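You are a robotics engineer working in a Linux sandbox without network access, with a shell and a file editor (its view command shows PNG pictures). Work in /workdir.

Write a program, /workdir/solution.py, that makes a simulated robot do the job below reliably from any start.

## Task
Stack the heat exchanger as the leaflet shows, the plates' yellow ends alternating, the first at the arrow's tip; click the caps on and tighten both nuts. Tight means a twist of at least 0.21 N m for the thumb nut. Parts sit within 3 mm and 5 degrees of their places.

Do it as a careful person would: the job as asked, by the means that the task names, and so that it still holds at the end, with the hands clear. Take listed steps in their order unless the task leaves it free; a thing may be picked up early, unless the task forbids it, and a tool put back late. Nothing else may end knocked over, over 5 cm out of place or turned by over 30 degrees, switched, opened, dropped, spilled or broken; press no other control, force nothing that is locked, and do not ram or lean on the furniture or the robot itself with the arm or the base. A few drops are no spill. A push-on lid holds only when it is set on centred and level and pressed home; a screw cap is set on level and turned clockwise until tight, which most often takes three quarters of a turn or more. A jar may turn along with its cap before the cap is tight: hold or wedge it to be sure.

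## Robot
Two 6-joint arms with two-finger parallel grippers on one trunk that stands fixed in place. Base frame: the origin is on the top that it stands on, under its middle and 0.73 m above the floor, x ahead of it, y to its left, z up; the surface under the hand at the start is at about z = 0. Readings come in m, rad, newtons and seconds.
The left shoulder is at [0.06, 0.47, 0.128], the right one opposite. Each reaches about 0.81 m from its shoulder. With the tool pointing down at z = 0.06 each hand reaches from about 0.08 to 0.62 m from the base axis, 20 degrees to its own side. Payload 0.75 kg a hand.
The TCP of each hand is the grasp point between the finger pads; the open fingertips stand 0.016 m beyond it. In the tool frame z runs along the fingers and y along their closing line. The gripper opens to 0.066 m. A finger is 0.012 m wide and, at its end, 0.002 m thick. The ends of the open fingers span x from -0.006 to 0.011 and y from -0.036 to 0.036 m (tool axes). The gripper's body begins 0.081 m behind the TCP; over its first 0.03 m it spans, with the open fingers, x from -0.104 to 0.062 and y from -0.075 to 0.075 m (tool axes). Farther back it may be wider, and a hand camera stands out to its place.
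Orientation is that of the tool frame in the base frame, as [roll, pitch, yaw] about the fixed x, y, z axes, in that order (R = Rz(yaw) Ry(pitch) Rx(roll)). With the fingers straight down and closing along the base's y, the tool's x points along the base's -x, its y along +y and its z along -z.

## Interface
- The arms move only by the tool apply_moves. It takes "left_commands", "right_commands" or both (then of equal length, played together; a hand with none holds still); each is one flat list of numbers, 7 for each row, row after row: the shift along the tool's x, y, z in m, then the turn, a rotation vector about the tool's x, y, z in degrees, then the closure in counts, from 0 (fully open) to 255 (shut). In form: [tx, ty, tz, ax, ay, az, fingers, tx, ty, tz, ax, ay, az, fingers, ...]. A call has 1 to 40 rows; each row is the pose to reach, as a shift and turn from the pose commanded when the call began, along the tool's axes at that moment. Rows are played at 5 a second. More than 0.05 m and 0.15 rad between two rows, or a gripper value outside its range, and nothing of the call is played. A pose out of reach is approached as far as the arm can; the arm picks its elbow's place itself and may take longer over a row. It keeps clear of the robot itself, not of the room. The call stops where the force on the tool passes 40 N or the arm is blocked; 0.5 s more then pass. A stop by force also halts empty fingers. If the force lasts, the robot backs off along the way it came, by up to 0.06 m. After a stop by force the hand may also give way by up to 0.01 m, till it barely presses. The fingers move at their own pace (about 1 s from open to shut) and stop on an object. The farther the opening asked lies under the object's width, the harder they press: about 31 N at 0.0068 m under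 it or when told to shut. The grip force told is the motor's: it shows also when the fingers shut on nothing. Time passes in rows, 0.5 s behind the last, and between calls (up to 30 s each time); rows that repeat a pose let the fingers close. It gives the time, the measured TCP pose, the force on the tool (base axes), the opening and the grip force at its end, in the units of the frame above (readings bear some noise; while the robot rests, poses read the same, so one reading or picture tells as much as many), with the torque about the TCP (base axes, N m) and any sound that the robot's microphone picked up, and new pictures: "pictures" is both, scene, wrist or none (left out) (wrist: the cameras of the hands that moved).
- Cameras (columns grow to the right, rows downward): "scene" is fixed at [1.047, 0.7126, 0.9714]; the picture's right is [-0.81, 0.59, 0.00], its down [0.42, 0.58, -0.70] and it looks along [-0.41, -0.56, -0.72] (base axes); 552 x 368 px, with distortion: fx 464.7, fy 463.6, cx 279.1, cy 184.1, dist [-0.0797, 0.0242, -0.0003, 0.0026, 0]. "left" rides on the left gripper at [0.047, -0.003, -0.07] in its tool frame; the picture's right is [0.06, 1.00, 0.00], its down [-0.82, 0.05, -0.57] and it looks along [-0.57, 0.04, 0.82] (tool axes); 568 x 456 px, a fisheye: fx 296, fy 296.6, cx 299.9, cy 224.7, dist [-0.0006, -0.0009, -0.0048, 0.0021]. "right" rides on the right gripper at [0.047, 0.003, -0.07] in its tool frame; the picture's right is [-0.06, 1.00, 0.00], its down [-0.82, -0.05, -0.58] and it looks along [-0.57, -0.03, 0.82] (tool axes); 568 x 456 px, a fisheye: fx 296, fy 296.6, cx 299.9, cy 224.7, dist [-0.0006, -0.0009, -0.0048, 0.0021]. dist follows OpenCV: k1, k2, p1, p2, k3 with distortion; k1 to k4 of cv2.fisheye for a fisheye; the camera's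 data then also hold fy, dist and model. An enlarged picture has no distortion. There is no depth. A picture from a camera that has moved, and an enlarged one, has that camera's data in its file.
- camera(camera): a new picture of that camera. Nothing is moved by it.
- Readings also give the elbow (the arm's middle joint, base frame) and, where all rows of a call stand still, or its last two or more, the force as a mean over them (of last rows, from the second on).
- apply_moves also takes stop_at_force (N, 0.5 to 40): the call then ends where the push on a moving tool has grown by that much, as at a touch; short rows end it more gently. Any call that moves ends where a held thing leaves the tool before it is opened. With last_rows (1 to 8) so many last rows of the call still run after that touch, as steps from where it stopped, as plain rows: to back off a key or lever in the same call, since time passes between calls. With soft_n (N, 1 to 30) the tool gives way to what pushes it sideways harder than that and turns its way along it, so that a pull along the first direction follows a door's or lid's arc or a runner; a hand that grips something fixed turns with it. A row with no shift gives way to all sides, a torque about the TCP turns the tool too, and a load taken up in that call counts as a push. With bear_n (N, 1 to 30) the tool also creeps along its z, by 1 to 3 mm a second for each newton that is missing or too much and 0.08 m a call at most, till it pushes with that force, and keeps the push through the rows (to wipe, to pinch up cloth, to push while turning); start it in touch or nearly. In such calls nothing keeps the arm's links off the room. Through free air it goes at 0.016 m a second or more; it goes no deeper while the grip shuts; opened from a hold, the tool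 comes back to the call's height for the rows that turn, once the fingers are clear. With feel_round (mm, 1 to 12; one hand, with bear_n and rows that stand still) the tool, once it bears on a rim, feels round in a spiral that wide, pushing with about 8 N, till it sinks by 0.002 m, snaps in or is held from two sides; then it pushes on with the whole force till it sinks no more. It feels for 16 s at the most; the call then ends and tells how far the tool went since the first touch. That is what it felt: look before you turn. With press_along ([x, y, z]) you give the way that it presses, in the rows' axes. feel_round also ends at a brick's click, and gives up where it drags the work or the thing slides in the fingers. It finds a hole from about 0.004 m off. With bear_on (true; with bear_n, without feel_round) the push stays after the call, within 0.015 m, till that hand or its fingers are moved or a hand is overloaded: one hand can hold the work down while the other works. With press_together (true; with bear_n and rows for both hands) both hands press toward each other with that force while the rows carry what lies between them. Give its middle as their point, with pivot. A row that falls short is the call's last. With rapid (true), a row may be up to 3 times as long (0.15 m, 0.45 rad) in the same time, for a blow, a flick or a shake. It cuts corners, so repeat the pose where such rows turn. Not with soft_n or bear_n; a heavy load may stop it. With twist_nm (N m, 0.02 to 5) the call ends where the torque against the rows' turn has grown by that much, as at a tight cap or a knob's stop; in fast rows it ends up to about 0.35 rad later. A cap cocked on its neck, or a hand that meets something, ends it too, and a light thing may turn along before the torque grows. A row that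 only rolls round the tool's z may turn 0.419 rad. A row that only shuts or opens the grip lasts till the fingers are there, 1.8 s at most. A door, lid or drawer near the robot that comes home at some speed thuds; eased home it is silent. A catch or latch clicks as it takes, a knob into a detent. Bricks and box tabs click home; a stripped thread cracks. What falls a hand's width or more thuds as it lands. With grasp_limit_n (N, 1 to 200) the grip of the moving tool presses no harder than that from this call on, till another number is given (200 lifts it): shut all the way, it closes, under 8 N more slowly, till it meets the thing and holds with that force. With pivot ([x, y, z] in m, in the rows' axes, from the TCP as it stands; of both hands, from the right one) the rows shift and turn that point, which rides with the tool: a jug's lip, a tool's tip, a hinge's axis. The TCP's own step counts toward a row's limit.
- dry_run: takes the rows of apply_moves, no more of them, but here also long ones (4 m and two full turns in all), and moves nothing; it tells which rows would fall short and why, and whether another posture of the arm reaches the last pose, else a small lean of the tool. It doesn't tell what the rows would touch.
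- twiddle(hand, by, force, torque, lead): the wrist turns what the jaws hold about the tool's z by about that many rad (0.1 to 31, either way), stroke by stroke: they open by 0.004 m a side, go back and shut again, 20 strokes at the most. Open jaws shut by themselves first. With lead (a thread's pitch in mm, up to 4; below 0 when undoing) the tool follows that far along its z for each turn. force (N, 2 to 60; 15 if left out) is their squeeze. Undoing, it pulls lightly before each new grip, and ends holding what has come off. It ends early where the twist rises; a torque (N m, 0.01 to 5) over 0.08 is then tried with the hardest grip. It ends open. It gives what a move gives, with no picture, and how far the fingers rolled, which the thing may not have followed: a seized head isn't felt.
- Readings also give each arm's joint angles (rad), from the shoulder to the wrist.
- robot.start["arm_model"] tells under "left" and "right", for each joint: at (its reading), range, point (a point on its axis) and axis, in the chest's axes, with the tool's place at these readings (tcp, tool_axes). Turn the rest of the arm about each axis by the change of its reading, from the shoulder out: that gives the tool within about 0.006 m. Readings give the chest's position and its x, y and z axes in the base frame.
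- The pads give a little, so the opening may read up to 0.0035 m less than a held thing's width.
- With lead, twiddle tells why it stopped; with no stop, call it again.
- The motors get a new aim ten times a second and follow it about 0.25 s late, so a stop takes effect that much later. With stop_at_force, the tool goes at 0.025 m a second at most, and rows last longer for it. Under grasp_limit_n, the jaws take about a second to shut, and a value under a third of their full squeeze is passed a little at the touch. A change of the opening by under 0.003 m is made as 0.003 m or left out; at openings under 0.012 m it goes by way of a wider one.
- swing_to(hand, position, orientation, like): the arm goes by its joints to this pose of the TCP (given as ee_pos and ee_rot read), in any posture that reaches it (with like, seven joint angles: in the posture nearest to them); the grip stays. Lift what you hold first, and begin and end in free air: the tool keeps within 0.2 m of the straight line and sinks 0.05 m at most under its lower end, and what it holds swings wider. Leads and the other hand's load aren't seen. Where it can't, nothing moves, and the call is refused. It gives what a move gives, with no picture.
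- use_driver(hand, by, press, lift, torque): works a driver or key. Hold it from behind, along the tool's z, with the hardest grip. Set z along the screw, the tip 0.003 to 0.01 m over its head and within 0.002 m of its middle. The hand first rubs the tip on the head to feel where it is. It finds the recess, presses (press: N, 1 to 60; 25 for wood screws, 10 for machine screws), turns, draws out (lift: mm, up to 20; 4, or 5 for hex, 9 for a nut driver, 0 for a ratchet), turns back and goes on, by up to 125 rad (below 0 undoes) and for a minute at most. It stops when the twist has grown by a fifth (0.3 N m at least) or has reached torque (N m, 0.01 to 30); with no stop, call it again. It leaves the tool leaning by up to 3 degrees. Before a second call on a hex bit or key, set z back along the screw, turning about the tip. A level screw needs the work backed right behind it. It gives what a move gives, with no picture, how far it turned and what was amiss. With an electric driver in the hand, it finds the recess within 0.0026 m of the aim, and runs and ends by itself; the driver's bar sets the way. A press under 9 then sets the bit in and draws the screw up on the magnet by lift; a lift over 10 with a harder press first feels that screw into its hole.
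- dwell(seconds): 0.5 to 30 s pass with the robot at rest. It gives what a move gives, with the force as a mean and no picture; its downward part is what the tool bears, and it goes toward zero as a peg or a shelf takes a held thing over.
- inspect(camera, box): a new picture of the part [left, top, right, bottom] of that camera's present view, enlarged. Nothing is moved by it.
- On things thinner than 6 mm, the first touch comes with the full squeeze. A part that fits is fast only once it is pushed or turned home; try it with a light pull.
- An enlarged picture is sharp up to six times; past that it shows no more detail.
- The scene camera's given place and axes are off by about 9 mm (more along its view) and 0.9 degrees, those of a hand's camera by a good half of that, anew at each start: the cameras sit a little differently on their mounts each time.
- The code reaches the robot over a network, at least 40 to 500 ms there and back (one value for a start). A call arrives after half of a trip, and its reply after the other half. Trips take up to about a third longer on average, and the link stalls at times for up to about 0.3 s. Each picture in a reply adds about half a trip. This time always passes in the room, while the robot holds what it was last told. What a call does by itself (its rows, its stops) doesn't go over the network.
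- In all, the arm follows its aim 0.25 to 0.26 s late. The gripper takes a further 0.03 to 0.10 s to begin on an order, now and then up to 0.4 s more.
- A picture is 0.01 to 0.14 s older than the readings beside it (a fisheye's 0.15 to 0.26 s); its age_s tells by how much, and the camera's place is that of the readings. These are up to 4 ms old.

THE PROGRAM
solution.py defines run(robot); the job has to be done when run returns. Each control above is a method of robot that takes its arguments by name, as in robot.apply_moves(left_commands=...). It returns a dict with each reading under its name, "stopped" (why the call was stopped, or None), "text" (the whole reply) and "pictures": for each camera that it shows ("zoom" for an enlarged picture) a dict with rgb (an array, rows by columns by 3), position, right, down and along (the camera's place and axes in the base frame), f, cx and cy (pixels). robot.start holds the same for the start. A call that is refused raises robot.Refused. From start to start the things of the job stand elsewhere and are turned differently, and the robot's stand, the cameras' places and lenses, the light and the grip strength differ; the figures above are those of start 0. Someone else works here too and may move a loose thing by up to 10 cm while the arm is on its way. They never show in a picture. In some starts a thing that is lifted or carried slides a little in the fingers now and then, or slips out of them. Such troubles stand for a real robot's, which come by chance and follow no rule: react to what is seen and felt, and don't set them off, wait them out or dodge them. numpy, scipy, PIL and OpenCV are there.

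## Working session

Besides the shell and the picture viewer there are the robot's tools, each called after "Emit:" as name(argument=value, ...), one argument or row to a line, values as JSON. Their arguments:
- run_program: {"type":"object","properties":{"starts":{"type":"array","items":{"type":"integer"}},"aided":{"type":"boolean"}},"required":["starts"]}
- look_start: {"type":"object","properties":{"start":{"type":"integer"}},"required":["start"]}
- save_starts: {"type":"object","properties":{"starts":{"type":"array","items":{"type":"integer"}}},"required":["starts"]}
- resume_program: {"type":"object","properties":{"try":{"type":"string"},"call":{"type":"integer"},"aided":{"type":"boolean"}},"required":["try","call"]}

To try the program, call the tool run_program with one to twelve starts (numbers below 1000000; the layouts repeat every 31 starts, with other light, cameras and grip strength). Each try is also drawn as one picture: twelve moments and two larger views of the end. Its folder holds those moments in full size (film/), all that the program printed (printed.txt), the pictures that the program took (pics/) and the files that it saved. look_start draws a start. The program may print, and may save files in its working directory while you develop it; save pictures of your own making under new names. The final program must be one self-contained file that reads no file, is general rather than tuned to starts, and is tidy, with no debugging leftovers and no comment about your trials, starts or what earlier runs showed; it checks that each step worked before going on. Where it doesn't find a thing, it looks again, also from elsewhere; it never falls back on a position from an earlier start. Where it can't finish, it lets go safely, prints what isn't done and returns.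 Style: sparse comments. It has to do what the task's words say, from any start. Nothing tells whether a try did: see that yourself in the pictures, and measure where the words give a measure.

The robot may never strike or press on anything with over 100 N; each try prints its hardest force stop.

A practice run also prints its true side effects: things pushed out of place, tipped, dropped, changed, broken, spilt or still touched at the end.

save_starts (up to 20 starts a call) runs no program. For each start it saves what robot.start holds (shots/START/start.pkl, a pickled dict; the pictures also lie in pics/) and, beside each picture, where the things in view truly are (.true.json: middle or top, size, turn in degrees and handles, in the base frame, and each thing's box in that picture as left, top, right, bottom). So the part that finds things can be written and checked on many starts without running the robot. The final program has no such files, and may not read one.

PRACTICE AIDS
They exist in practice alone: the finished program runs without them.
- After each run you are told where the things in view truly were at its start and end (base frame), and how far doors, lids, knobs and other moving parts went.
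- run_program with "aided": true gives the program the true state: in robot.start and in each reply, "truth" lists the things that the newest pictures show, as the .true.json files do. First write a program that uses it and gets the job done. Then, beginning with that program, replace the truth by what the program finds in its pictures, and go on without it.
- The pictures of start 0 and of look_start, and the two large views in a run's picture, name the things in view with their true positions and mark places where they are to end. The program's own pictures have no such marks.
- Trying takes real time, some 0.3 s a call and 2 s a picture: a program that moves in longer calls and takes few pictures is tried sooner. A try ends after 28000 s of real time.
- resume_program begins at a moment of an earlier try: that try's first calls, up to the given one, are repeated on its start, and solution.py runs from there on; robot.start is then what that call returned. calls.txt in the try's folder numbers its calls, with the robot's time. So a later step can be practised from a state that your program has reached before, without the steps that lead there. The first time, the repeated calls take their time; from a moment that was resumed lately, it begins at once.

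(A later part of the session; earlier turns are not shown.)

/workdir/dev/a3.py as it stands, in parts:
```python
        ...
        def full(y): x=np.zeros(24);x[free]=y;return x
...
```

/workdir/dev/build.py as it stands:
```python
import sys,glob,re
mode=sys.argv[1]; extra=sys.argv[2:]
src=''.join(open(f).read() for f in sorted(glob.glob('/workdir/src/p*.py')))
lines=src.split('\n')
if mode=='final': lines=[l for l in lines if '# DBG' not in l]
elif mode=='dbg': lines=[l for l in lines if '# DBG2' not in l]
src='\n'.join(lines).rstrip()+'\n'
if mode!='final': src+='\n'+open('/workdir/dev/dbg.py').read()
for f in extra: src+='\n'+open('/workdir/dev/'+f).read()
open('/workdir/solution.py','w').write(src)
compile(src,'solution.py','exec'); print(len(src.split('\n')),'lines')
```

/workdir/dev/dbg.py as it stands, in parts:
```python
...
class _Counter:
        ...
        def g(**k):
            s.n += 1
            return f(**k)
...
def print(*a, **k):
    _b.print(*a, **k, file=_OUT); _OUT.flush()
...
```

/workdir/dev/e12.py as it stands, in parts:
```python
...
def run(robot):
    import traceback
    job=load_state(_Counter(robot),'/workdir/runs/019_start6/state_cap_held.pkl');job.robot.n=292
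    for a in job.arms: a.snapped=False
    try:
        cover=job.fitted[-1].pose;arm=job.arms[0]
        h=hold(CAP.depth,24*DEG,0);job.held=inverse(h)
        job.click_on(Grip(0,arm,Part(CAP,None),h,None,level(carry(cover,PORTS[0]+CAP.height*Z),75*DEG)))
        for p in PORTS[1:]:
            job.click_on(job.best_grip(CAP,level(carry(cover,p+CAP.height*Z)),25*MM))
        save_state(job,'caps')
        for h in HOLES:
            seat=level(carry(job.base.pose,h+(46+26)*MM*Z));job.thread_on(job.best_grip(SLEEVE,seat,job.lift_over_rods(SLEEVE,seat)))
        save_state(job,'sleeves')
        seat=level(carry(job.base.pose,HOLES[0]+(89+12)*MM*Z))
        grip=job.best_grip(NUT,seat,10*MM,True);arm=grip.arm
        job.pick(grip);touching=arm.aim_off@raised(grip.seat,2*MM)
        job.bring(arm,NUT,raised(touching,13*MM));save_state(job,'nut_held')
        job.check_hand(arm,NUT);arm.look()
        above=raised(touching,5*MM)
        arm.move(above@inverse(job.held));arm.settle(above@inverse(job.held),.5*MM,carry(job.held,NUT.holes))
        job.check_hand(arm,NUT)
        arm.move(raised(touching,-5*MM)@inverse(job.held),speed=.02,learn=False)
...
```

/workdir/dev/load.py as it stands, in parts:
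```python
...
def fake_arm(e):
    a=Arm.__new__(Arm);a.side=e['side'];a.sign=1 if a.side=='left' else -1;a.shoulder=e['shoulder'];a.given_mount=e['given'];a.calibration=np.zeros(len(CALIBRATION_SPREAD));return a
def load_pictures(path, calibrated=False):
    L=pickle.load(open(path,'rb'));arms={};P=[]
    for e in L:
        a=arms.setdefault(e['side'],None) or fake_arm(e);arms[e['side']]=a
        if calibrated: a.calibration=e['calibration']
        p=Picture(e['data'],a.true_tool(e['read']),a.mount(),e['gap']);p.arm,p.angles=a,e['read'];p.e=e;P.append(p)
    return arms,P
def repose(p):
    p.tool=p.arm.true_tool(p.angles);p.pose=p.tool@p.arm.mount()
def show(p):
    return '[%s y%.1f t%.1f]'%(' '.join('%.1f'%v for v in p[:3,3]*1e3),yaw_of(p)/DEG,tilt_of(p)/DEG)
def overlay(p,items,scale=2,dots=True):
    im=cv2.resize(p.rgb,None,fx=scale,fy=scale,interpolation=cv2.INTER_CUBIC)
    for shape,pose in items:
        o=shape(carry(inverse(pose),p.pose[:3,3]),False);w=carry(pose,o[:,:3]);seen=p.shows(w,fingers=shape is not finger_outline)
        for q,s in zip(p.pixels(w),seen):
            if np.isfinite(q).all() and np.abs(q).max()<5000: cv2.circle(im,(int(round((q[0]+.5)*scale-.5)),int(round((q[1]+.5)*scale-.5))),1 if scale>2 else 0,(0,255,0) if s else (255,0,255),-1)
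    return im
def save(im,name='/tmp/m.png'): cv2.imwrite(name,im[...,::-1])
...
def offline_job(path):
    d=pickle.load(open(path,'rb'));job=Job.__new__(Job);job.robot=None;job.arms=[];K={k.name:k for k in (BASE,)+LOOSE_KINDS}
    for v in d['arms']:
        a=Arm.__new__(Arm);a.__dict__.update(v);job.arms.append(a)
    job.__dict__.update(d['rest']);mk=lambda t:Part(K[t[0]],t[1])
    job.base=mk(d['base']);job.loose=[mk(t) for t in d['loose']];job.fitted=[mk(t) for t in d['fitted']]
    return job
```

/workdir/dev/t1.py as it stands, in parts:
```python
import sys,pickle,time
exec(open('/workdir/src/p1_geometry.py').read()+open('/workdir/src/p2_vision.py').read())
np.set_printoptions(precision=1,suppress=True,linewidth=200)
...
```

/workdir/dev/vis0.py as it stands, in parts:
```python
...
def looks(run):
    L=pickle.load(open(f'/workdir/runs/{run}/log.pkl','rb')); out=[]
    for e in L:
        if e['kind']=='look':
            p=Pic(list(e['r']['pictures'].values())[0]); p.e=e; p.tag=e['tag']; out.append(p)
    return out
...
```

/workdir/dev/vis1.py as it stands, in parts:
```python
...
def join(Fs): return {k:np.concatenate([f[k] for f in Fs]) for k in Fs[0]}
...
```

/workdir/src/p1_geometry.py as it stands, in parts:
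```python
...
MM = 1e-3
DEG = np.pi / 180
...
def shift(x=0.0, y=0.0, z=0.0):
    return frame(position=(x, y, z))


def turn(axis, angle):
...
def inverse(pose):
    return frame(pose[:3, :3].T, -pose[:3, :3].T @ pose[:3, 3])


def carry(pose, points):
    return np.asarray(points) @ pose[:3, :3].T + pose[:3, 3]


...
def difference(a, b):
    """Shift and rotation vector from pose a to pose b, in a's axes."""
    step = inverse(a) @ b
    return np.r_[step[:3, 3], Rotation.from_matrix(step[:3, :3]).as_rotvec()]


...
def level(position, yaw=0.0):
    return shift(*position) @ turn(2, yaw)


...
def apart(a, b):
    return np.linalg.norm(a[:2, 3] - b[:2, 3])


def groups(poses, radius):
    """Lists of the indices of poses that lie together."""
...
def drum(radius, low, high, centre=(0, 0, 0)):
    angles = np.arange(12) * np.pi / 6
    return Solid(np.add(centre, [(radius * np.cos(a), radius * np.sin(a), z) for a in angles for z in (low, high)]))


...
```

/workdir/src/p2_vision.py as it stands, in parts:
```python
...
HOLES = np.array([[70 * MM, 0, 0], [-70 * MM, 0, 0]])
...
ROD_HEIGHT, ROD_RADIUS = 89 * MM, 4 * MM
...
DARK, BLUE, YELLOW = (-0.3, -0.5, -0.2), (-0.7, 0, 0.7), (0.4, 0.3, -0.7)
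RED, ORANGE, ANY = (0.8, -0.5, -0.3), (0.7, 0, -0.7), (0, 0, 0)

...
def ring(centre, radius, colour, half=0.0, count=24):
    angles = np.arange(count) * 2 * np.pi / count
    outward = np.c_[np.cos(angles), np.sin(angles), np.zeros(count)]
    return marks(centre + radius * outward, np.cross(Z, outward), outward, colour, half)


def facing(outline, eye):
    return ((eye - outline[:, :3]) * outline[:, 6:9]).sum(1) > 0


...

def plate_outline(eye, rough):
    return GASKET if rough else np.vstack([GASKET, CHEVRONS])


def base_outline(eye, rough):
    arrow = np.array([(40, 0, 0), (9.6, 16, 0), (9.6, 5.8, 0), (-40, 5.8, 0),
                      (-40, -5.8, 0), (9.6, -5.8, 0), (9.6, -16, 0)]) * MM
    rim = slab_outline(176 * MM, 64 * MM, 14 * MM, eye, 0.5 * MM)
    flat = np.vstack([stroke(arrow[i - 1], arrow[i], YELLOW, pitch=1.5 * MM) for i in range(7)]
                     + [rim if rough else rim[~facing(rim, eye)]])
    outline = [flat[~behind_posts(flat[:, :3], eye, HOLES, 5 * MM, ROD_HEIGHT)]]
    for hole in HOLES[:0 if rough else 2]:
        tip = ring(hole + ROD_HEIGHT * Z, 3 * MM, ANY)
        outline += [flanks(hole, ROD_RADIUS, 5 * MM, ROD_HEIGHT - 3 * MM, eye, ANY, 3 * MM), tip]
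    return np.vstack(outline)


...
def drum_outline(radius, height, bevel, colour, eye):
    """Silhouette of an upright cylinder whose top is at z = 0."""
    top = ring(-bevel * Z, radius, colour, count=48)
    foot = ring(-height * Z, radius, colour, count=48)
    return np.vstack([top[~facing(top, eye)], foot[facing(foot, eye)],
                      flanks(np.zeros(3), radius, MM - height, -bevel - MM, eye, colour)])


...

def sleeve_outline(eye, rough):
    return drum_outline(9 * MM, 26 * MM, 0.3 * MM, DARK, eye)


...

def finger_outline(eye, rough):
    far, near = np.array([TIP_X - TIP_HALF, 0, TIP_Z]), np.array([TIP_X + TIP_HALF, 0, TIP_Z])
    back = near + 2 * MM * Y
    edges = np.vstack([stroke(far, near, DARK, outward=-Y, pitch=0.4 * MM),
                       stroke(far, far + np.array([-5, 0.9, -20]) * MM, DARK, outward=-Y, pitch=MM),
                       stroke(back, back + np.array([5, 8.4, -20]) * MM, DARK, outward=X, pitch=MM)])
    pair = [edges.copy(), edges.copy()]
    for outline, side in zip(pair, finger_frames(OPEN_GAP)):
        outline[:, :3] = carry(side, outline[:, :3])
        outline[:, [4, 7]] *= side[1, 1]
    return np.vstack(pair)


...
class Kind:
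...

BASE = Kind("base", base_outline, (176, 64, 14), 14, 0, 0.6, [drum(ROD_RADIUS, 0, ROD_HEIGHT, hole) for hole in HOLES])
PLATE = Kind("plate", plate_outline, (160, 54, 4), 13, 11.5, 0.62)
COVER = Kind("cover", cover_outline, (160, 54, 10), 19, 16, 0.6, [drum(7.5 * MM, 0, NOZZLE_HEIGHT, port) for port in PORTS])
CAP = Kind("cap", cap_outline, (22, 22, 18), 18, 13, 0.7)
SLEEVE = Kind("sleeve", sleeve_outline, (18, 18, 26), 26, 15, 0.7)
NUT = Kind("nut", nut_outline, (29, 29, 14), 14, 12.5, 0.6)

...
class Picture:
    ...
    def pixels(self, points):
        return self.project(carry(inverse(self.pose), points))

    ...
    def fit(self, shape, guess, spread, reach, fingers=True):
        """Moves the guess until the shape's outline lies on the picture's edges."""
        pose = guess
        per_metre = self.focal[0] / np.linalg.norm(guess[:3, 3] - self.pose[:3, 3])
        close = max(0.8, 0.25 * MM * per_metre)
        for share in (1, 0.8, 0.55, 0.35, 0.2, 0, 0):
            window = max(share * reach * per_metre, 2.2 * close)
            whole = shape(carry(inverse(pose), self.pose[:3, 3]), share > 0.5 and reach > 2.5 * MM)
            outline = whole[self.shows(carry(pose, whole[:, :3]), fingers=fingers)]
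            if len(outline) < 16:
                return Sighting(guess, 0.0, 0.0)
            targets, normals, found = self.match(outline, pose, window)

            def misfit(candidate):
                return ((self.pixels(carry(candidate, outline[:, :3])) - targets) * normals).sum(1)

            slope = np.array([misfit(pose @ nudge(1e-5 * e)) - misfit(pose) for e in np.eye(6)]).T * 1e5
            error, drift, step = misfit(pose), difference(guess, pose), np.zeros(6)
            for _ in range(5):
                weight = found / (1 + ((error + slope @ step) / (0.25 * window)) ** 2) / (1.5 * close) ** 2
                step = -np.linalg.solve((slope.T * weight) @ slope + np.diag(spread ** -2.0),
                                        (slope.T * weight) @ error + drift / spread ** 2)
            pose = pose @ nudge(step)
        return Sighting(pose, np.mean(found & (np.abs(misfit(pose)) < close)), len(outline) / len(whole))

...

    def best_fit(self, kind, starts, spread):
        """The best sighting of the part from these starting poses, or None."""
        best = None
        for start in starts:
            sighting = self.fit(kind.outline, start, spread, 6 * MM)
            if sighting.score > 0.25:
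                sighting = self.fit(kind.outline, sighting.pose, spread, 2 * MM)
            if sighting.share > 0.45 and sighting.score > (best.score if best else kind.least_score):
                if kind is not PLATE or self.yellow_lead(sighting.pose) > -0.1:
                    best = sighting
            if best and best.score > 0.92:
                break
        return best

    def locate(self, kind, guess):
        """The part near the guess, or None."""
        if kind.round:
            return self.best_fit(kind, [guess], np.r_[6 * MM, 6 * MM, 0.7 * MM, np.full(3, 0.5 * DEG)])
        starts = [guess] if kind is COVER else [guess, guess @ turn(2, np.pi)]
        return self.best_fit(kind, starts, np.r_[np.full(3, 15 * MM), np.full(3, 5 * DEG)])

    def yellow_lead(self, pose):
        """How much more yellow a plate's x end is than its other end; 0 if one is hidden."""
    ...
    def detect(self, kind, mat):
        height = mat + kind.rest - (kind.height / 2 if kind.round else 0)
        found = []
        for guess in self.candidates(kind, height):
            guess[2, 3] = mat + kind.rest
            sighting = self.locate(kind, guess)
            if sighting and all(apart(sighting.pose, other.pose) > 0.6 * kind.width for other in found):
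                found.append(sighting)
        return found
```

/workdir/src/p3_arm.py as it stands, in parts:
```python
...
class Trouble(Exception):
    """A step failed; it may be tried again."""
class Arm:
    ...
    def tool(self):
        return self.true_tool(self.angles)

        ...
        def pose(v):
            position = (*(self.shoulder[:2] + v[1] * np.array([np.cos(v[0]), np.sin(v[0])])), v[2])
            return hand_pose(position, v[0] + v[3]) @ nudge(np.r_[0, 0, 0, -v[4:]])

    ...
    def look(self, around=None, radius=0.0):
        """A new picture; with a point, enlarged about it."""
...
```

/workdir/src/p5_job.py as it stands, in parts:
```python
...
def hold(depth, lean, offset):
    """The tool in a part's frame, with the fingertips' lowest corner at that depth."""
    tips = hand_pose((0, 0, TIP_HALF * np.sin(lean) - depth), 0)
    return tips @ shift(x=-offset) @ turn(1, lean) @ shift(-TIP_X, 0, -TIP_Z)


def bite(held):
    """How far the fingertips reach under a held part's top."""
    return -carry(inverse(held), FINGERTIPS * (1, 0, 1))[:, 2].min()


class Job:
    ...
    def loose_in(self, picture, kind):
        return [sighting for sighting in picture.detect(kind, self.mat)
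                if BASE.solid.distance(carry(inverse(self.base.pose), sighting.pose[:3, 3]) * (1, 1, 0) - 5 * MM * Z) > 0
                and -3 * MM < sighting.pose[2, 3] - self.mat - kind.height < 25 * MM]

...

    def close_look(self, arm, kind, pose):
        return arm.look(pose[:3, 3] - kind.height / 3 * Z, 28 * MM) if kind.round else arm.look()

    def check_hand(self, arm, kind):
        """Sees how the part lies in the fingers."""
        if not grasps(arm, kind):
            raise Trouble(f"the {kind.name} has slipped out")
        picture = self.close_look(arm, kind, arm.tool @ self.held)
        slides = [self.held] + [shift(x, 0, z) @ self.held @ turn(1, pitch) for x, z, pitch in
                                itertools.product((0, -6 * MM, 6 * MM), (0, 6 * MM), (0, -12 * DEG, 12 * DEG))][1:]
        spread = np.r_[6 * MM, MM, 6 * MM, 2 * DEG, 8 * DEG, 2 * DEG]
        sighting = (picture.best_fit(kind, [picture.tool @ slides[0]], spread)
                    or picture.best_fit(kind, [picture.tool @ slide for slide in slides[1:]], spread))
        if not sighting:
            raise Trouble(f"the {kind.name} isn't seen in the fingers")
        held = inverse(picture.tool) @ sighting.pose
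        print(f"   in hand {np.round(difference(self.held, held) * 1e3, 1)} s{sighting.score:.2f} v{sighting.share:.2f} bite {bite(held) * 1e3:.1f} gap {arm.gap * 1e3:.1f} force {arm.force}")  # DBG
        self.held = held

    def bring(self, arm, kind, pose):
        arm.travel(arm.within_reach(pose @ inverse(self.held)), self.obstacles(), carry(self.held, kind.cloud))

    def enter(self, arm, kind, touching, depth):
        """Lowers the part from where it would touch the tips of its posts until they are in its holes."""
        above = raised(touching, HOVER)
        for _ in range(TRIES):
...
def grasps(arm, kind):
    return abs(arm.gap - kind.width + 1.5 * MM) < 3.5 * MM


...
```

```bash
cd /workdir; cat runs/022_start6/out.txt | cut -c1-700
```

```text
   cover [-0.3  0.1  0.3 -0.4 -0.3 -0.2] s0.81 v0.49
   in hand [  0.4   0.4   0.5   1.2 -14.8  -0. ] s1.00 v0.69 bite 13.5 gap 19.9 force [ 6.02 -5.6   1.04]
   hover [[-0.2, -0.0, 9.4]]
   in hand [-0.   0.   0.1 -0.2 -5.1  0. ] s1.00 v0.69 bite 13.7 gap 19.9 force [-0.73  0.6   0.96]
   entered [[-0.4, 0.9, -10.1]]
   press 5 [ 1.82 -1.14  9.45] [ 0.4  0.6 -0.9  3.5 -1.1  0.6]
   press 10 [ 0.53  0.07 13.25] [ 0.3  0.8 -1.1  7.   1.   0.9]
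   press 15 [ 1.77 -0.24 16.87] [ 0.4  0.9 -1.3  8.9  0.1  0.1]
   reply: heard: snap
   press 20 [ 4.38 -3.56 20.72] [ 0.9  0.7 -2.5  9.8 -1.8  2.6]
   relaxed [ 1.  -0.6  2.1]
   placed [ 0.6  1.3 -1.5 -0.4  0.8  0. ] 1.0
cap: left cost 27 [552.4 267.4 27.4 y30.0 t0.0] lean 12 to [401.8 -8.9 89.1 y165.0 t0.0]
   before grip [552.8 268.9 27.4 y30.0 t0.2] -> [552.3 268.9 28.2 y30.0 t0.1] s1.00 v1.00
   gripped gap 20.3 force [ 1.5  -0.29  4.81] off [-0.9 -0.2  0.9 -3.7  2.  -0.5]
   cover [-0.9 -0.2  0.4 -0.2 -0.5  1.2] s0.79 v0.55
   in hand [ 0.1  0.5  0.8  2.2  1.9 -0. ] s0.94 v0.55 bite 14.2 gap 20.3 force [ 4.86 -7.91  0.98]
   hover [[-0.4, 0.2, 6.6]]
   in hand [ -0.3  -0.    0.4  -0.5 -12.9   0. ] s1.00 v0.56 bite 14.7 gap 20.3 force [-0.1   0.12  0.85]
   entered [[-1.2, 0.4, -10.6]]
   press 5 [ 2.37 -3.23  9.71] [ 0.1  0.8 -0.2 -3.3 -2.5  2.8]
   press 10 [ 3.92 -5.99 16.95] [ 0.7  0.4 -0.8 -3.3  0.5  2.6]
   press 15 [ 2.88 -3.65 18.76] [ 1.   0.2 -1.1 -1.4 -0.5  0.1]
   reply: heard: snap
   press 20 [ 3.91 -4.76 18.9 ] [ 0.8 -0.  -1.9 -2.4 -0.6 -0.7]
   relaxed [-1.7  2.4 -2.5]
   placed [ 0.6  0.3 -1.3 -0.9 -6.1 -0. ] 1.0
cap: left cost 9 [613.7 379.3 28.9 y-15.0 t0.1] lean 0 to [430.2 65.0 89.8 y-30.0 t0.0]
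   before grip [613.3 378.3 27.7 y-15.0 t0.3] -> [613.7 378.5 28.2 y-15.0 t0.2] s1.00 v1.00
   gripped gap 19.9 force [ 2.87 -0.67 -0.42] off [-1.   0.5 -0.4 -0.4 -3.4  5.1]
   cover [-1.8 -1.  -0.2 -0.2 -0.7 -3.7] s0.67 v0.53
   in hand [ -0.7   0.5  -2.1   0.5 -29.9  -0. ] s0.89 v0.58 bite 11.7 gap 19.9 force [ 5.36 -5.48  1.25]
   hover [[0.1, -0.4, 4.5]]
   in hand [-0.2  0.   0.1 -1.3 -8.1 -0. ] s0.97 v0.56 bite 11.9 gap 19.9 force [ 7.49 -7.1   2.66]
   entered [[0.1, 0.1, -2.9]]
   press 5 [0.13 1.07 9.88] [ 0.8  0.6  0.1  0.5 -3.7  0.7]
   reply: heard: snap
   press 10 [ 1.99 -1.24 12.88] [ 1.   0.6 -0.8 -0.5 -3.7  2.7]
   relaxed [ 6.5 -6.1  5. ]
   placed [ 1.   0.5 -1.4  0.9 -4.8  0. ] 1.0
cap: left cost 22 [614.0 324.3 28.7 y90.0 t0.0] lean 8 to [402.2 65.1 89.2 y-150.0 t0.0]
   before grip [612.4 323.7 28.1 y90.0 t0.2] -> [612.3 323.6 28.2 y90.0 t0.1] s1.00 v1.00
   gripped gap 20.3 force [ 7.5  -1.37 -0.24] off [ 0.6 -0.  -1.9  6.1  2.6  3.9]
   cover [-1.1  0.8  0.4 -0.1  0.5  0.1] s0.59 v0.41
   in hand [ -0.1  -0.2  -2.   39.5 -48.3   0.2] s0.92 v0.56 bite 12.5 gap 20.3 force [ 0.87 -1.4   1.89]
   hover [[-0.1, -0.2, 6.3]]
   in hand [-0.2 -0.2  0.4 11.4 -6.5  0. ] s0.92 v0.56 bite 12.9 gap 20.3 force [ 2.56 -3.88  1.06]
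   entered [[-0.9, 0.2, -9.7]]
   press 5 [-0.16 -0.32  6.57] [ 1.  -0.5 -0.2 -0.8 -1.4 -0.8]
   press 10 [ 0.91 -1.3  11.26] [ 0.8 -0.4 -0.7 -0.8 -1.4 -0.8]
   reply: heard: snap
   press 15 [ 0.35  0.09 16.45] [ 0.8 -0.4 -1.5 -0.8 -1.5 -0.9]
   relaxed [ 2.1 -2.5  3.1]
   placed [ 0.9 -0.  -1.4 -0.  -6.6  0. ] 1.0
## state caps at call 381 t=722.7
sleeve: right cost 16 [556.3 -268.0 36.5 y-15.0 t0.1] lean 8 to [416.0 -41.5 97.2 y-75.0 t0.0]
   before grip [553.6 -268.7 36.4 y-15.0 t0.3] -> [554.1 -268.3 37.4 y-15.0 t0.2] s0.86 v1.00
   gripped gap 16.5 force [ 5.67  2.15 -0.26] off [-0.9 -0.3 -2.2 -2.3 -0.7 -1.8]
   in hand [ 0.5  0.  -2.9  6.  16.7 -0. ] s0.74 v0.55 bite 11.9 gap 16.5 force [5.88 6.24 1.5 ]
   hover [[-0.6, 0.3, 7.5]]
   in hand [ 0.  -0.  -0.1 -2.8  3.9  0. ] s0.95 v0.55 bite 11.8 gap 16.5 force [4.26 4.76 0.68]
   entered [[-0.8, -0.5, -6.4]]
   in hand [   1.2   -0.1   -3.1    2.9 -223.7    0.3] s0.74 v0.65 bite 9.4 gap 16.5 force [1.   0.49 1.62]
   placed None None
sleeve: right cost 50 [553.9 -213.0 37.4 y120.0 t0.3] lean 36 to [416.9 98.5 97.2 y-135.0 t0.0]
   before grip [554.5 -214.2 37.4 y120.0 t0.3] -> [554.5 -214.0 37.6 y120.0 t0.4] s0.91 v1.00
   gripped gap 16.7 force [ 2.76  2.24 -0.18] off [ 1.2  1.  -0.5  0.2  0.3  4.4]
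   in hand [ 0.7  0.1  0.3 11.3 -4.1  0.1] s0.88 v0.63 bite 15.0 gap 16.7 force [-2.66 -5.44 -0.68]
   hover [[0.7, -0.2, 5.8]]
   in hand [-0.  -0.  -0.1  1.3  0.8  0. ] s0.86 v0.63 bite 15.0 gap 16.7 force [0.41 0.85 1.31]
   entered [[0.4, -0.9, -9.6]]
   in hand [  0.    0.   -0.3 -13.5  38.9  -0. ] s0.88 v0.71 bite 14.6 gap 16.7 force [-0.32  0.36  1.44]
   placed [ 0.4  1.1  0.  -2.6 10.5 -0. ] 0.7916666666666666
## state sleeves at call 426 t=801.1
nut: right cost 18 [554.7 -328.4 25.1 y15.0 t0.0] lean 0 to [416.0 -41.5 126.2 y45.0 t0.0]
Traceback (most recent call last):
  File "solution.py", line 1264, in run
    job.pick(grip);touching=arm.aim_off@raised(grip.seat,2*MM)
    ~~~~~~~~^^^^^^
  File "solution.py", line 1067, in pick
    raise Trouble(f"the {kind.name} is no longer where it was")
<run_path>.Trouble: the nut is no longer where it was
```

```bash
cd /workdir; cat > /tmp/a.py <<'E'
exec(open('/workdir/dev/load.py').read())
arms,P=load_pictures('/workdir/runs/022_start6/log.pkl',True)
for i,p in enumerate(P): print(i,p.arm.side[0],p.fisheye,p.rgb.shape[:2],'%.0f'%(p.gap*1e3),end=' | ')
ims=[cv2.resize(P[i].rgb,(420,420)) for i in (-14,-11,-10,-9,-8,-7,-5,-3,-2)]
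save(np.vstack([np.hstack(ims[k:k+3]) for k in (0,3,6)]))
E
python3 /tmp/a.py
```

```text
0 l True (456, 568) 20 | 1 l False (568, 568) 20 | 2 l False (568, 568) 20 | 3 l False (568, 568) 30 | 4 l True (456, 568) 34 | 5 l False (568, 568) 34 | 6 l True (456, 568) 20 | 7 l False (568, 568) 20 | 8 l False (568, 568) 20 | 9 l False (568, 568) 30 | 10 l True (456, 568) 34 | 11 l False (568, 568) 34 | 12 l True (456, 568) 20 | 13 l False (568, 568) 20 | 14 l False (568, 568) 20 | 15 l False (568, 568) 30 | 16 l True (456, 568) 34 | 17 l False (568, 568) 34 | 18 l True (456, 568) 20 | 19 l False (568, 568) 20 | 20 l False (568, 568) 20 | 21 l False (568, 568) 30 | 22 r True (456, 568) 30 | 23 r False (568, 568) 30 | 24 r False (568, 568) 16 | 25 r False (568, 568) 16 | 26 r False (568, 568) 16 | 27 r False (568, 568) 26 | 28 r True (456, 568) 31 | 29 r False (568, 568) 31 | 30 r False (568, 568) 17 | 31 r False (568, 568) 17 | 32 r False (568, 568) 17 | 33 r False (568, 568) 27 | 34 r True (456, 568) 41 | 
```

View /tmp/m.png

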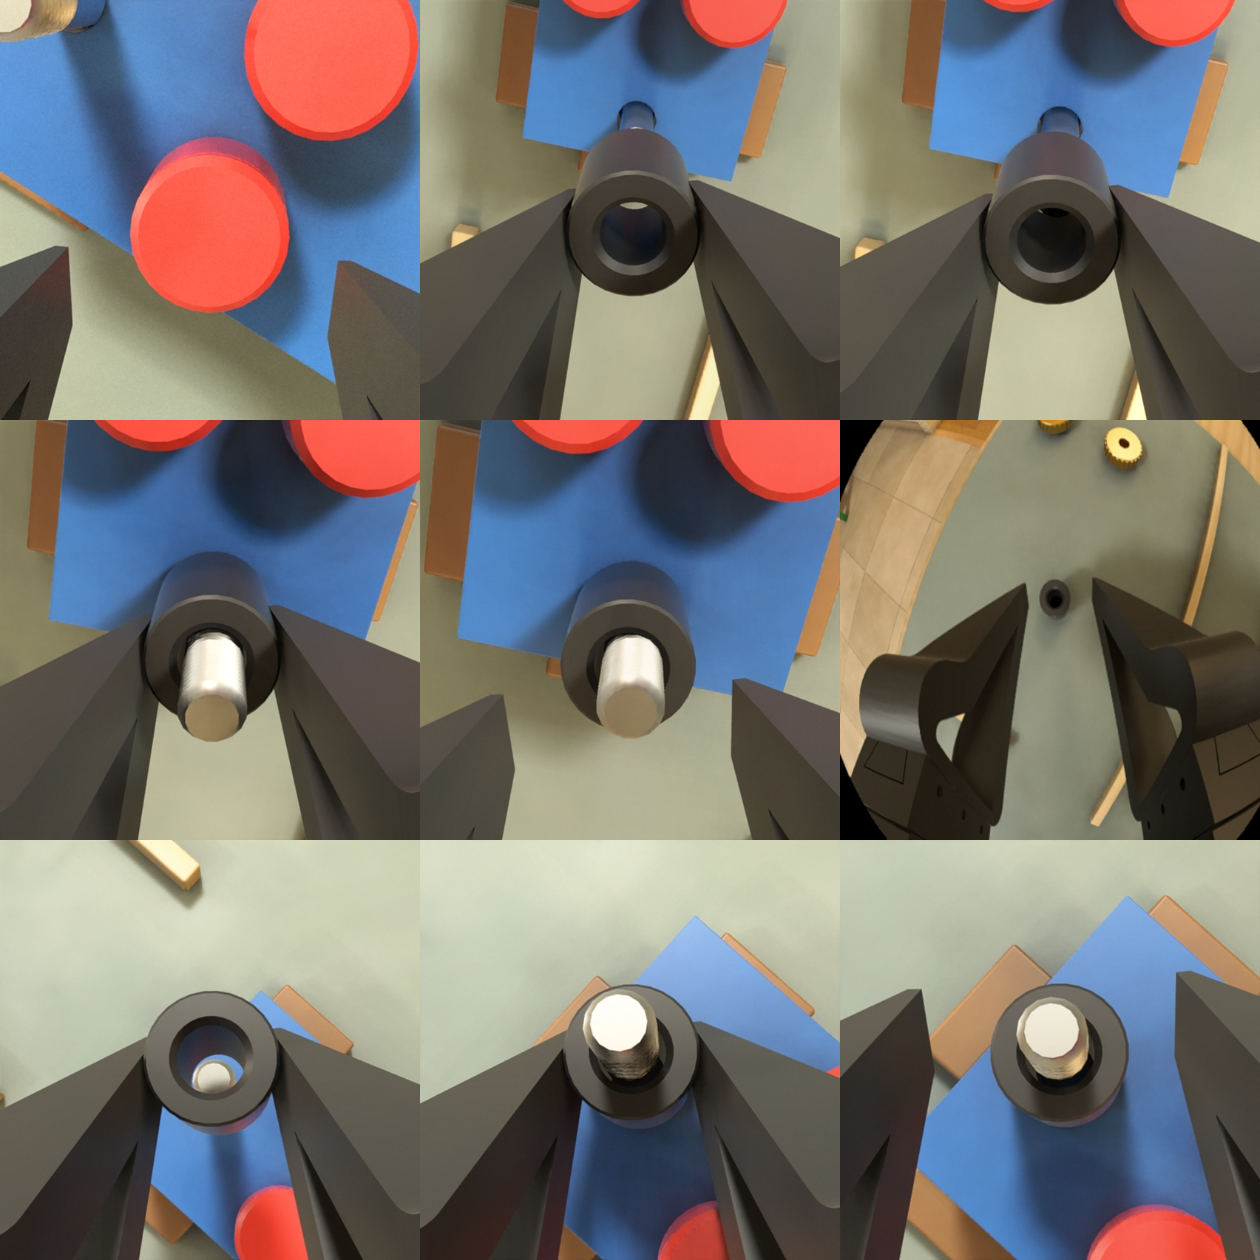

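```bash
cd /workdir; cat > /tmp/a.py <<'E'
exec(open('/workdir/dev/load.py').read())
arms,P=load_pictures('/workdir/runs/022_start6/log.pkl',True)
job=offline_job('/workdir/runs/022_start6/state_sleeves.pkl')
p=P[34];nuts=[q.pose for q in job.loose if q.kind is NUT]
ims=[]
for n in nuts:
    s=p.fit(nut_outline,n,np.r_[6 * MM, 6 * MM, 0.7 * MM, np.full(3, 0.5 * DEG)],6*MM);print(show(n),show(s.pose),s.score,s.share)
    c=(p.pixels(n[:3,3])*6).astype(int);im=overlay(p,[(nut_outline,s.pose)],6)
    im=cv2.copyMakeBorder(im,300,300,300,300,0);ims.append(im[c[1]:c[1]+600,c[0]:c[0]+600])
save(np.hstack(ims))
E
python3 /tmp/a.py
```

```text
[554.7 -328.4 25.1 y0.0 t0.0] [553.9 -328.7 25.2 y-0.0 t0.2] 0.5612244897959183 1.0
```

View /tmp/m.png

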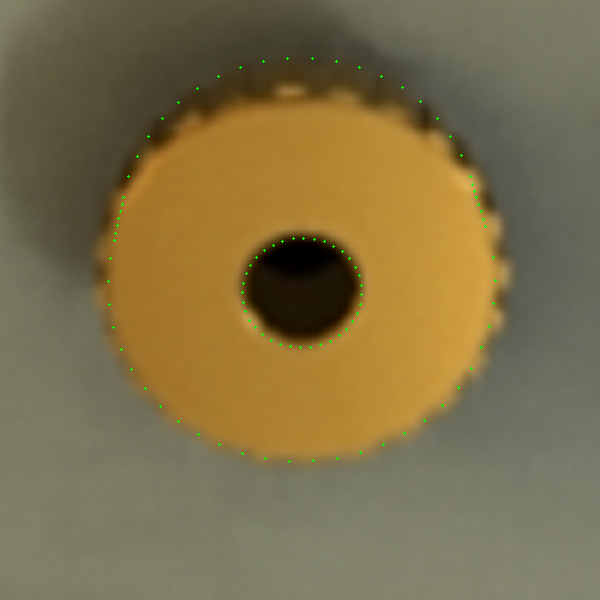

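```bash
cd /workdir; python3 - <<'E'
p='src/p2_vision.py';s=open(p).read()
a=s.index('def sleeve_outline');b=s.index('def finger_outline')
s=s[:a]+'''def sleeve_outline(eye, detail):
    if detail < ENLARGED:
        return drum_outline(9 * MM, 26 * MM, 0.3 * MM, DARK, eye)
    rim = ring(np.zeros(3), 9 * MM, ANY, count=48)
    return np.vstack([drum_outline(9 * MM, 26 * MM, 0.3 * MM, ANY, eye), rim[facing(rim, eye)],
                      ring(np.zeros(3), 6.1 * MM, ANY, count=36)])


def nut_outline(eye, detail):
    return np.vstack([ring(np.zeros(3), 13.8 * MM, BRASS, count=48), ring(np.zeros(3), 4.4 * MM, DARK, count=24)])


'''+s[b:]
s=s.replace("RED, ORANGE, ANY = (0.8, -0.5, -0.3), (0.7, 0, -0.7), (0, 0, 0)","RED, BRASS, ANY = (0.8, -0.5, -0.3), (0.7, 0.2, -0.6), (0, 0, 0)\nROUGH, PLAIN, ENLARGED = range(3)")
s=s.replace("(eye, rough):","(eye, detail):").replace("GASKET if rough else","GASKET if detail == ROUGH else").replace("rim if rough else","rim if detail == ROUGH else").replace("HOLES[:0 if rough else 2]","HOLES[:0 if detail == ROUGH else 2]")
s=s.replace('''            whole = shape(carry(inverse(pose), self.pose[:3, 3]), share > 0.5 and reach > 2.5 * MM)
''','''            detail = ROUGH if share > 0.5 and reach > 2.5 * MM else PLAIN if self.fisheye else ENLARGED
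            whole = shape(carry(inverse(pose), self.pose[:3, 3]), detail)
''')
open(p,'w').write(s)
p='dev/load.py';s=open(p).read()
s=s.replace("p.pose[:3,3]),False)","p.pose[:3,3]),PLAIN if p.fisheye else ENLARGED)")
open(p,'w').write(s)
E
cat > dev/t8.py <<'E'
exec(open('/workdir/dev/load.py').read())
for run in sys.argv[1:]:
    L=pickle.load(open(f'/workdir/runs/{run}/log.pkl','rb'))
    arms,P=load_pictures(f'/workdir/runs/{run}/log.pkl')
    for e in L[22:]: arms[e['side']].calibration=e['calibration']
    job=offline_job(f'/workdir/runs/{run}/state_survey.pkl');P=P[:22]
    for p in P: repose(p)
    out=[]
    for k in (CAP,SLEEVE,NUT,COVER):
        S=[s for p in P for s in job.loose_in(p,k)]
        out+=['%s x%d s%.2f'%(k.name,len(g),np.median([S[i].score for i in g]))+('' if len(g)>1 else show(S[g[0]].pose)) for g in groups([s.pose for s in S],10*MM)]
    print(run,' | '.join(out))
E
python3 dev/t8.py 018_start0 019_start3 019_start5 019_start6
cat > /tmp/a.py <<'E'
exec(open('/workdir/dev/load.py').read())
arms,P=load_pictures('/workdir/runs/022_start6/log.pkl',True)
job=offline_job('/workdir/runs/022_start6/state_sleeves.pkl')
rods=[(drum(ROD_RADIUS,0,ROD_HEIGHT,h),job.base.pose) for h in HOLES]
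for idx,lean,dep in ((24,8,12),(25,8,12),(26,8,12),(30,36,15),(31,36,15),(32,36,15)):
    p=P[idx];g=inverse(hold(dep*MM,lean*DEG,0));p.screens=rods
    s=p.best_fit(SLEEVE,[p.tool@g],np.r_[6*MM,MM,6*MM,2*DEG,8*DEG,2*DEG]);print(idx,s and (difference(p.tool@g,s.pose)*1e3,s.score,s.share))
for idx,k in ((27,-2),(33,-1)):
    p=P[idx];p.screens=rods;s=p.locate(SLEEVE,job.fitted[k].pose);print(idx,s and (show(s.pose),s.score,s.share))
E
python3 /tmp/a.py
```

```text
018_start0 cap x9 s0.97 | cap x8 s0.96 | cap x7 s1.00 | cap x6 s1.00 | sleeve x7 s1.00 | sleeve x5 s1.00 | nut x6 s0.67 | nut x5 s0.64 | cover x3 s0.99
019_start3 cap x7 s0.98 | cap x7 s0.97 | cap x7 s0.95 | cap x6 s1.00 | sleeve x7 s1.00 | sleeve x4 s1.00 | nut x5 s0.71 | nut x5 s0.64 | cover x4 s0.99
019_start5 cap x7 s0.95 | cap x7 s1.00 | cap x7 s0.91 | cap x7 s0.97 | sleeve x6 s1.00 | sleeve x5 s1.00 | nut x7 s0.67 | nut x4 s0.65 | cover x4 s0.98
019_start6 cap x8 s0.92 | cap x8 s0.99 | cap x7 s1.00 | cap x6 s0.98 | sleeve x6 s1.00 | sleeve x5 s1.00 | nut x6 s0.66 | nut x2 s0.64 | cover x4 s0.99 | cover x1 s0.60[216.0 58.8 24.1 y95.0 t10.7]
24 None
25 None
26 None
30 None
31 None
32 None
27 ('[415.2 -42.1 97.2 y-75.0 t0.7]', np.float64(0.8018018018018018), 0.8283582089552238)
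33 None
```

```bash
cd /workdir; cat > /tmp/a.py <<'E'
exec(open('/workdir/dev/load.py').read())
arms,P=load_pictures('/workdir/runs/022_start6/log.pkl',True)
job=offline_job('/workdir/runs/022_start6/state_sleeves.pkl')
rods=[(drum(ROD_RADIUS,0,ROD_HEIGHT,h),job.base.pose) for h in HOLES]
ims=[]
for idx,lean,dep in ((24,8,12),(30,36,15),(32,36,15)):
    p=P[idx];g=inverse(hold(dep*MM,lean*DEG,0));p.screens=rods
    s=p.fit(sleeve_outline,p.tool@g,np.r_[6*MM,MM,6*MM,2*DEG,8*DEG,2*DEG],6*MM);print(idx,(difference(p.tool@g,s.pose)*1e3,s.score,s.share))
    ims.append(overlay(p,[(sleeve_outline,s.pose)],3)[450:1350,400:1300][::2,::2])
p=P[34];n=[q.pose for q in job.loose if q.kind is NUT][0]
s=p.fit(nut_outline,n,np.r_[6 * MM, 6 * MM, 0.7 * MM, np.full(3, 0.5 * DEG)],6*MM);print(show(n),show(s.pose),s.score,s.share)
c=(p.pixels(n[:3,3])*6).astype(int);im=overlay(p,[(nut_outline,s.pose)],6);ims.append(im[c[1]-225:c[1]+225,c[0]-225:c[0]+225])
save(np.vstack([np.hstack(ims[:2]),np.hstack(ims[2:])]))
E
python3 /tmp/a.py
```

```text
24 (array([-0.69,  0.05,  0.26, -3.88, 15.85,  0.04]), np.float64(0.6947368421052632), 0.7089552238805971)
30 (array([ 0.42,  0.02, -2.67, -8.83, 32.91,  0.17]), np.float64(0.620253164556962), 0.8494623655913979)
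32 (array([ -3.85,  -2.23, -12.3 , -40.9 , -96.31,  -1.29]), np.float64(0.390625), 0.47761194029850745)
[554.7 -328.4 25.1 y0.0 t0.0] [553.4 -328.8 25.5 y-0.0 t0.1] 0.4166666666666667 1.0
```

View /tmp/m.png

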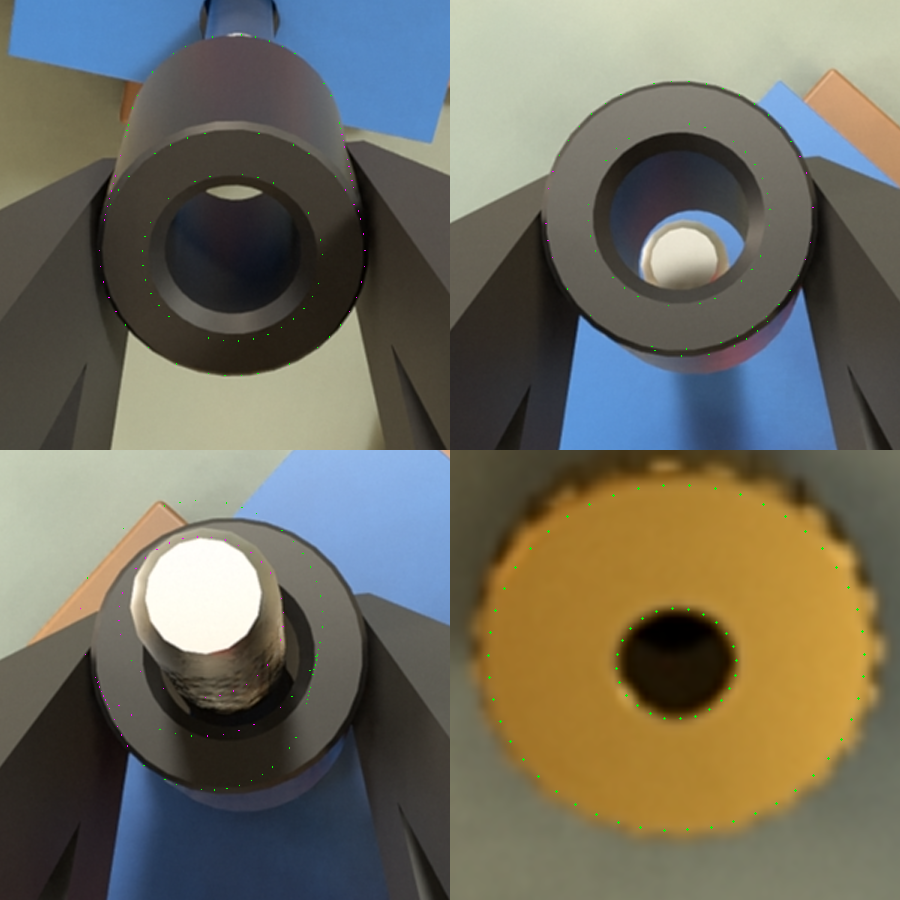

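```bash
cd /workdir; python3 - <<'E'
p='src/p2_vision.py';s=open(p).read()
s=s.replace('''    rim = ring(np.zeros(3), 9 * MM, ANY, count=48)
    return np.vstack([drum_outline(9 * MM, 26 * MM, 0.3 * MM, ANY, eye), rim[facing(rim, eye)],
                      ring(np.zeros(3), 6.1 * MM, ANY, count=36)])''','''    return np.vstack([drum_outline(9 * MM, 25.5 * MM, 0.5 * MM, ANY, eye), ring(np.zeros(3), 5.6 * MM, ANY, count=36)])''')
s=s.replace("13.8 * MM, BRASS","14.4 * MM, BRASS")
open(p,'w').write(s)
E
python3 dev/t8.py 018_start0 019_start3 019_start6
cat > /tmp/a.py <<'E'
exec(open('/workdir/dev/load.py').read())
arms,P=load_pictures('/workdir/runs/022_start6/log.pkl',True)
job=offline_job('/workdir/runs/022_start6/state_sleeves.pkl')
rods=[(drum(ROD_RADIUS,0,ROD_HEIGHT,h),job.base.pose) for h in HOLES]
for idx,lean,dep in ((24,8,12),(25,8,12),(26,8,12),(30,36,15),(31,36,15),(32,36,15)):
    p=P[idx];g=inverse(hold(dep*MM,lean*DEG,0));p.screens=rods
    for r in (6,2):
        s=p.fit(sleeve_outline,p.tool@g,np.r_[3*MM,MM,3*MM,2*DEG,3*DEG,2*DEG],r*MM);print(idx,r,difference(p.tool@g,s.pose)*1e3,'%.2f %.2f'%(s.score,s.share),end=' | ')
    print()
for idx,k in ((27,-2),(33,-1)):
    p=P[idx];p.screens=rods;s=p.locate(SLEEVE,job.fitted[k].pose);print(idx,s and (show(s.pose),s.score,s.share))
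E
python3 /tmp/a.py
```

```text
018_start0 cap x9 s0.97 | cap x8 s0.96 | cap x7 s1.00 | cap x6 s1.00 | sleeve x7 s1.00 | sleeve x5 s1.00 | nut x6 s0.97 | nut x6 s0.99 | cover x3 s0.99
019_start3 cap x7 s0.98 | cap x7 s0.97 | cap x7 s0.95 | cap x6 s1.00 | sleeve x7 s1.00 | sleeve x4 s1.00 | nut x7 s0.93 | nut x6 s0.96 | cover x4 s0.99
019_start6 cap x8 s0.92 | cap x8 s0.99 | cap x7 s1.00 | cap x6 s0.98 | sleeve x6 s1.00 | sleeve x5 s1.00 | nut x6 s0.88 | nut x6 s0.88 | cover x4 s0.99 | cover x1 s0.60[216.0 58.8 24.1 y95.0 t10.7]
24 6 [ -1.35   0.13   1.45   4.01 -13.24  -0.04] 0.64 0.68 | 24 2 [-1.5   0.15  1.84 -4.98 -0.78 -0.  ] 0.86 0.69 | 
25 6 [-1.56  0.13  1.88 -4.17 -3.07  0.  ] 0.92 0.69 | 25 2 [-1.57  0.13  1.91 -4.21 -3.36 -0.  ] 0.92 0.69 | 
26 6 [  -3.39    0.34   -1.54  -16.87 -103.43   -0.31] 0.61 0.62 | 26 2 [-1.49  0.12  1.69 -4.43 -1.99  0.  ] 0.91 0.48 | 
30 6 [ 0.98  0.08 -0.48 -5.34 50.96  0.03] 0.91 0.83 | 30 2 [ 0.99  0.08 -0.42 -6.39 51.58  0.01] 0.93 0.83 | 
31 6 [  0.94   0.07  -0.52 -10.37  48.15  -0.11] 0.91 0.83 | 31 2 [ 0.97  0.08 -0.44 -6.58 51.62 -0.06] 0.93 0.83 | 
32 6 [ 0.92  0.05 -0.48 -7.47 48.76 -0.05] 0.85 0.56 | 32 2 [ 0.94  0.05 -0.45 -7.98 50.43  0.03] 0.85 0.56 | 
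27 ('[415.1 -41.7 97.4 y-75.0 t0.2]', np.float64(0.9886363636363636), 0.7719298245614035)
33 ('[416.8 97.9 97.6 y-135.0 t0.4]', np.float64(0.9855072463768116), 0.8214285714285714)
```

```bash
cd /workdir; python3 - <<'E'
p='src/p2_vision.py';s=open(p).read()
a=s.index('    def best_fit(');b=s.index('    def locate(')
s=s[:a]+'''    def best_fit(self, kind, starts, spread):
        """The best sighting of the part from these starting poses, or None."""
        best = None
        for start, reach in [(starts[0], 2 * MM)] + [(start, 6 * MM) for start in starts]:
            sighting = self.fit(kind.outline, start, spread, reach)
            if sighting.score > 0.25:
                sighting = self.fit(kind.outline, sighting.pose, spread, 2 * MM)
            if sighting.share > 0.35 and sighting.score > (best.score + 0.02 if best else kind.least_score):
                if kind is not PLATE or self.yellow_lead(sighting.pose) > -0.1:
                    best = sighting
            if best and best.score > 0.88:
                break
        return best

'''+s[b:]
s=s.replace("if sighting and all(apart(sighting.pose, other.pose)","if sighting and sighting.share > 0.45 and all(apart(sighting.pose, other.pose)")
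s=s.replace('(29, 29, 14), 14, 12.5, 0.6)','(29.5, 29.5, 14), 14, 12.5, 0.65)')
open(p,'w').write(s)
p='src/p5_job.py';s=open(p).read()
a=s.index('    def close_look(');b=s.index('    def bring(')
s=s[:a]+'''    def close_look(self, arm, kind, pose):
        if not kind.round:
            return arm.look()
        picture = arm.look(pose[:3, 3] - kind.height / 3 * Z, 28 * MM)
        picture.screens = [(rod, self.base.pose) for rod in RODS]
        return picture

    def check_hand(self, arm, kind):
        """Sees how the part lies in the fingers."""
        if not grasps(arm, kind):
            raise Trouble(f"the {kind.name} has slipped out")
        picture = self.close_look(arm, kind, arm.tool @ self.held)
        pitch = 0.4 * DEG if kind.round else 8 * DEG
        slides = [picture.tool @ self.held @ shift(z=-drop * MM) for drop in (0, 5, 10)]
        sighting = picture.best_fit(kind, slides, np.r_[6 * MM, MM, 6 * MM, 0.25 * pitch, pitch, 2 * DEG])
        if not sighting:
            tipped = [slide @ turn(1, angle * DEG) for slide in slides for angle in (-12, 12, -24, 24)]
            sighting = picture.best_fit(kind, tipped, np.r_[6 * MM, MM, 6 * MM, 2 * DEG, 8 * DEG, 2 * DEG])
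        if not sighting:
            raise Trouble(f"the {kind.name} isn't seen in the fingers")
        held = inverse(picture.tool) @ sighting.pose
        print(f"   in hand {np.round(difference(self.held, held) * 1e3, 1)} s{sighting.score:.2f} v{sighting.share:.2f} bite {bite(held) * 1e3:.1f} gap {arm.gap * 1e3:.1f} force {arm.force}")  # DBG
        self.held = held

'''+s[b:]
open(p,'w').write(s)
p='src/p2_vision.py';s=open(p).read()
s=s.replace('''BASE = Kind("base", base_outline, (176, 64, 14), 14, 0, 0.6, [drum(ROD_RADIUS, 0, ROD_HEIGHT, hole) for hole in HOLES])''','''RODS = [drum(ROD_RADIUS, 0, ROD_HEIGHT, hole) for hole in HOLES]
BASE = Kind("base", base_outline, (176, 64, 14), 14, 0, 0.6, RODS)''')
open(p,'w').write(s)
E
python3 - <<'E'
s=open('/workdir/dev/e12.py').read()
a=s.index("        cover=job.fitted[-1].pose");b=s.index("        seat=level(carry(job.base.pose,HOLES[0]")
s=s[:a]+s[b:]
s=s.replace("019_start6/state_cap_held.pkl');job.robot.n=292","022_start6/state_sleeves.pkl');job.robot.n=426")
open('/workdir/dev/e13.py','w').write(s)
E
python3 dev/build.py dbg e13.py; head -3 runs/022_start6/calls.txt; tail -6 runs/022_start6/calls.txt
```

```text
1288 lines
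1 0.8 s swing_to
2 1.5 s swing_to
3 6.9 s apply_moves
425 801.1 s apply_moves
426 801.2 s inspect
427 802.7 s apply_moves
428 810.6 s apply_moves
429 813.8 s apply_moves
430 813.9 s camera
```

Emit:
resume_program(
  try="022_start6",
  call=426,
)

```text
start 6: the program ran to its end; ended at 1071 s after 119 calls; force stops 0; side effects: none; picture: runs/023_start6/film.png
truly, at the start (base frame, m): chevron plate middle [0.415, -0.13, 0.023], turned 180.0 degrees; chevron plate middle [0.415, -0.213, 0.023], turned 180.0 degrees; chevron plate middle [0.415, -0.296, 0.023], turned 0.0 degrees; chevron plate middle [0.415, -0.379, 0.023], turned 180.0 degrees; chevron plate middle [0.415, 0.19, 0.023], turned 0.0 degrees; chevron plate middle [0.415, 0.273, 0.023], turned 180.0 degrees; chevron plate middle [0.415, 0.356, 0.023], turned 0.0 degrees; chevron plate middle [0.415, 0.439, 0.023], turned 0.0 degrees; chevron plate middle [0.58, -0.07, 0.023], turned 90.0 degrees; cover plate middle [0.58, 0.13, 0.033], turned 90.0 degrees; spacer sleeve middle [0.555, -0.21, 0.025], turned 90.0 degrees; spacer sleeve middle [0.555, -0.265, 0.025], turned 90.0 degrees; thumb nut middle [0.555, -0.325, 0.019], turned 90.0 degrees; thumb nut middle [0.617, -0.325, 0.019], turned 90.0 degrees; port cap middle [0.55, 0.27, 0.021], turned 90.0 degrees; port cap middle [0.55, 0.325, 0.021], turned 90.0 degrees
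truly, at the end (base frame, m): chevron plate middle [0.415, -0.003, 0.052], turned -92.0 degrees; chevron plate middle [0.416, -0.002, 0.06], turned -91.0 degrees; chevron plate middle [0.416, -0.003, 0.044], turned -92.0 degrees; chevron plate middle [0.416, -0.003, 0.048], turned 88.0 degrees; chevron plate middle [0.416, -0.003, 0.064], turned 89.0 degrees; chevron plate middle [0.416, -0.004, 0.036], turned -92.0 degrees; chevron plate middle [0.415, -0.002, 0.056], turned 88.0 degrees; chevron plate middle [0.417, -0.005, 0.032], turned 88.0 degrees; chevron plate middle [0.416, -0.003, 0.04], turned 88.0 degrees; cover plate middle [0.416, -0.002, 0.078], turned 89.0 degrees; spacer sleeve middle [0.418, 0.068, 0.086], turned -163.0 degrees; spacer sleeve middle [0.415, -0.071, 0.093], turned 36.0 degrees; thumb nut middle [0.414, -0.07, 0.118], turned -133.0 degrees; thumb nut middle [0.617, -0.325, 0.019], turned 90.0 degrees; port cap middle [0.401, -0.039, 0.087], turned -131.0 degrees; port cap middle [0.429, -0.039, 0.087], turned -121.0 degrees
```

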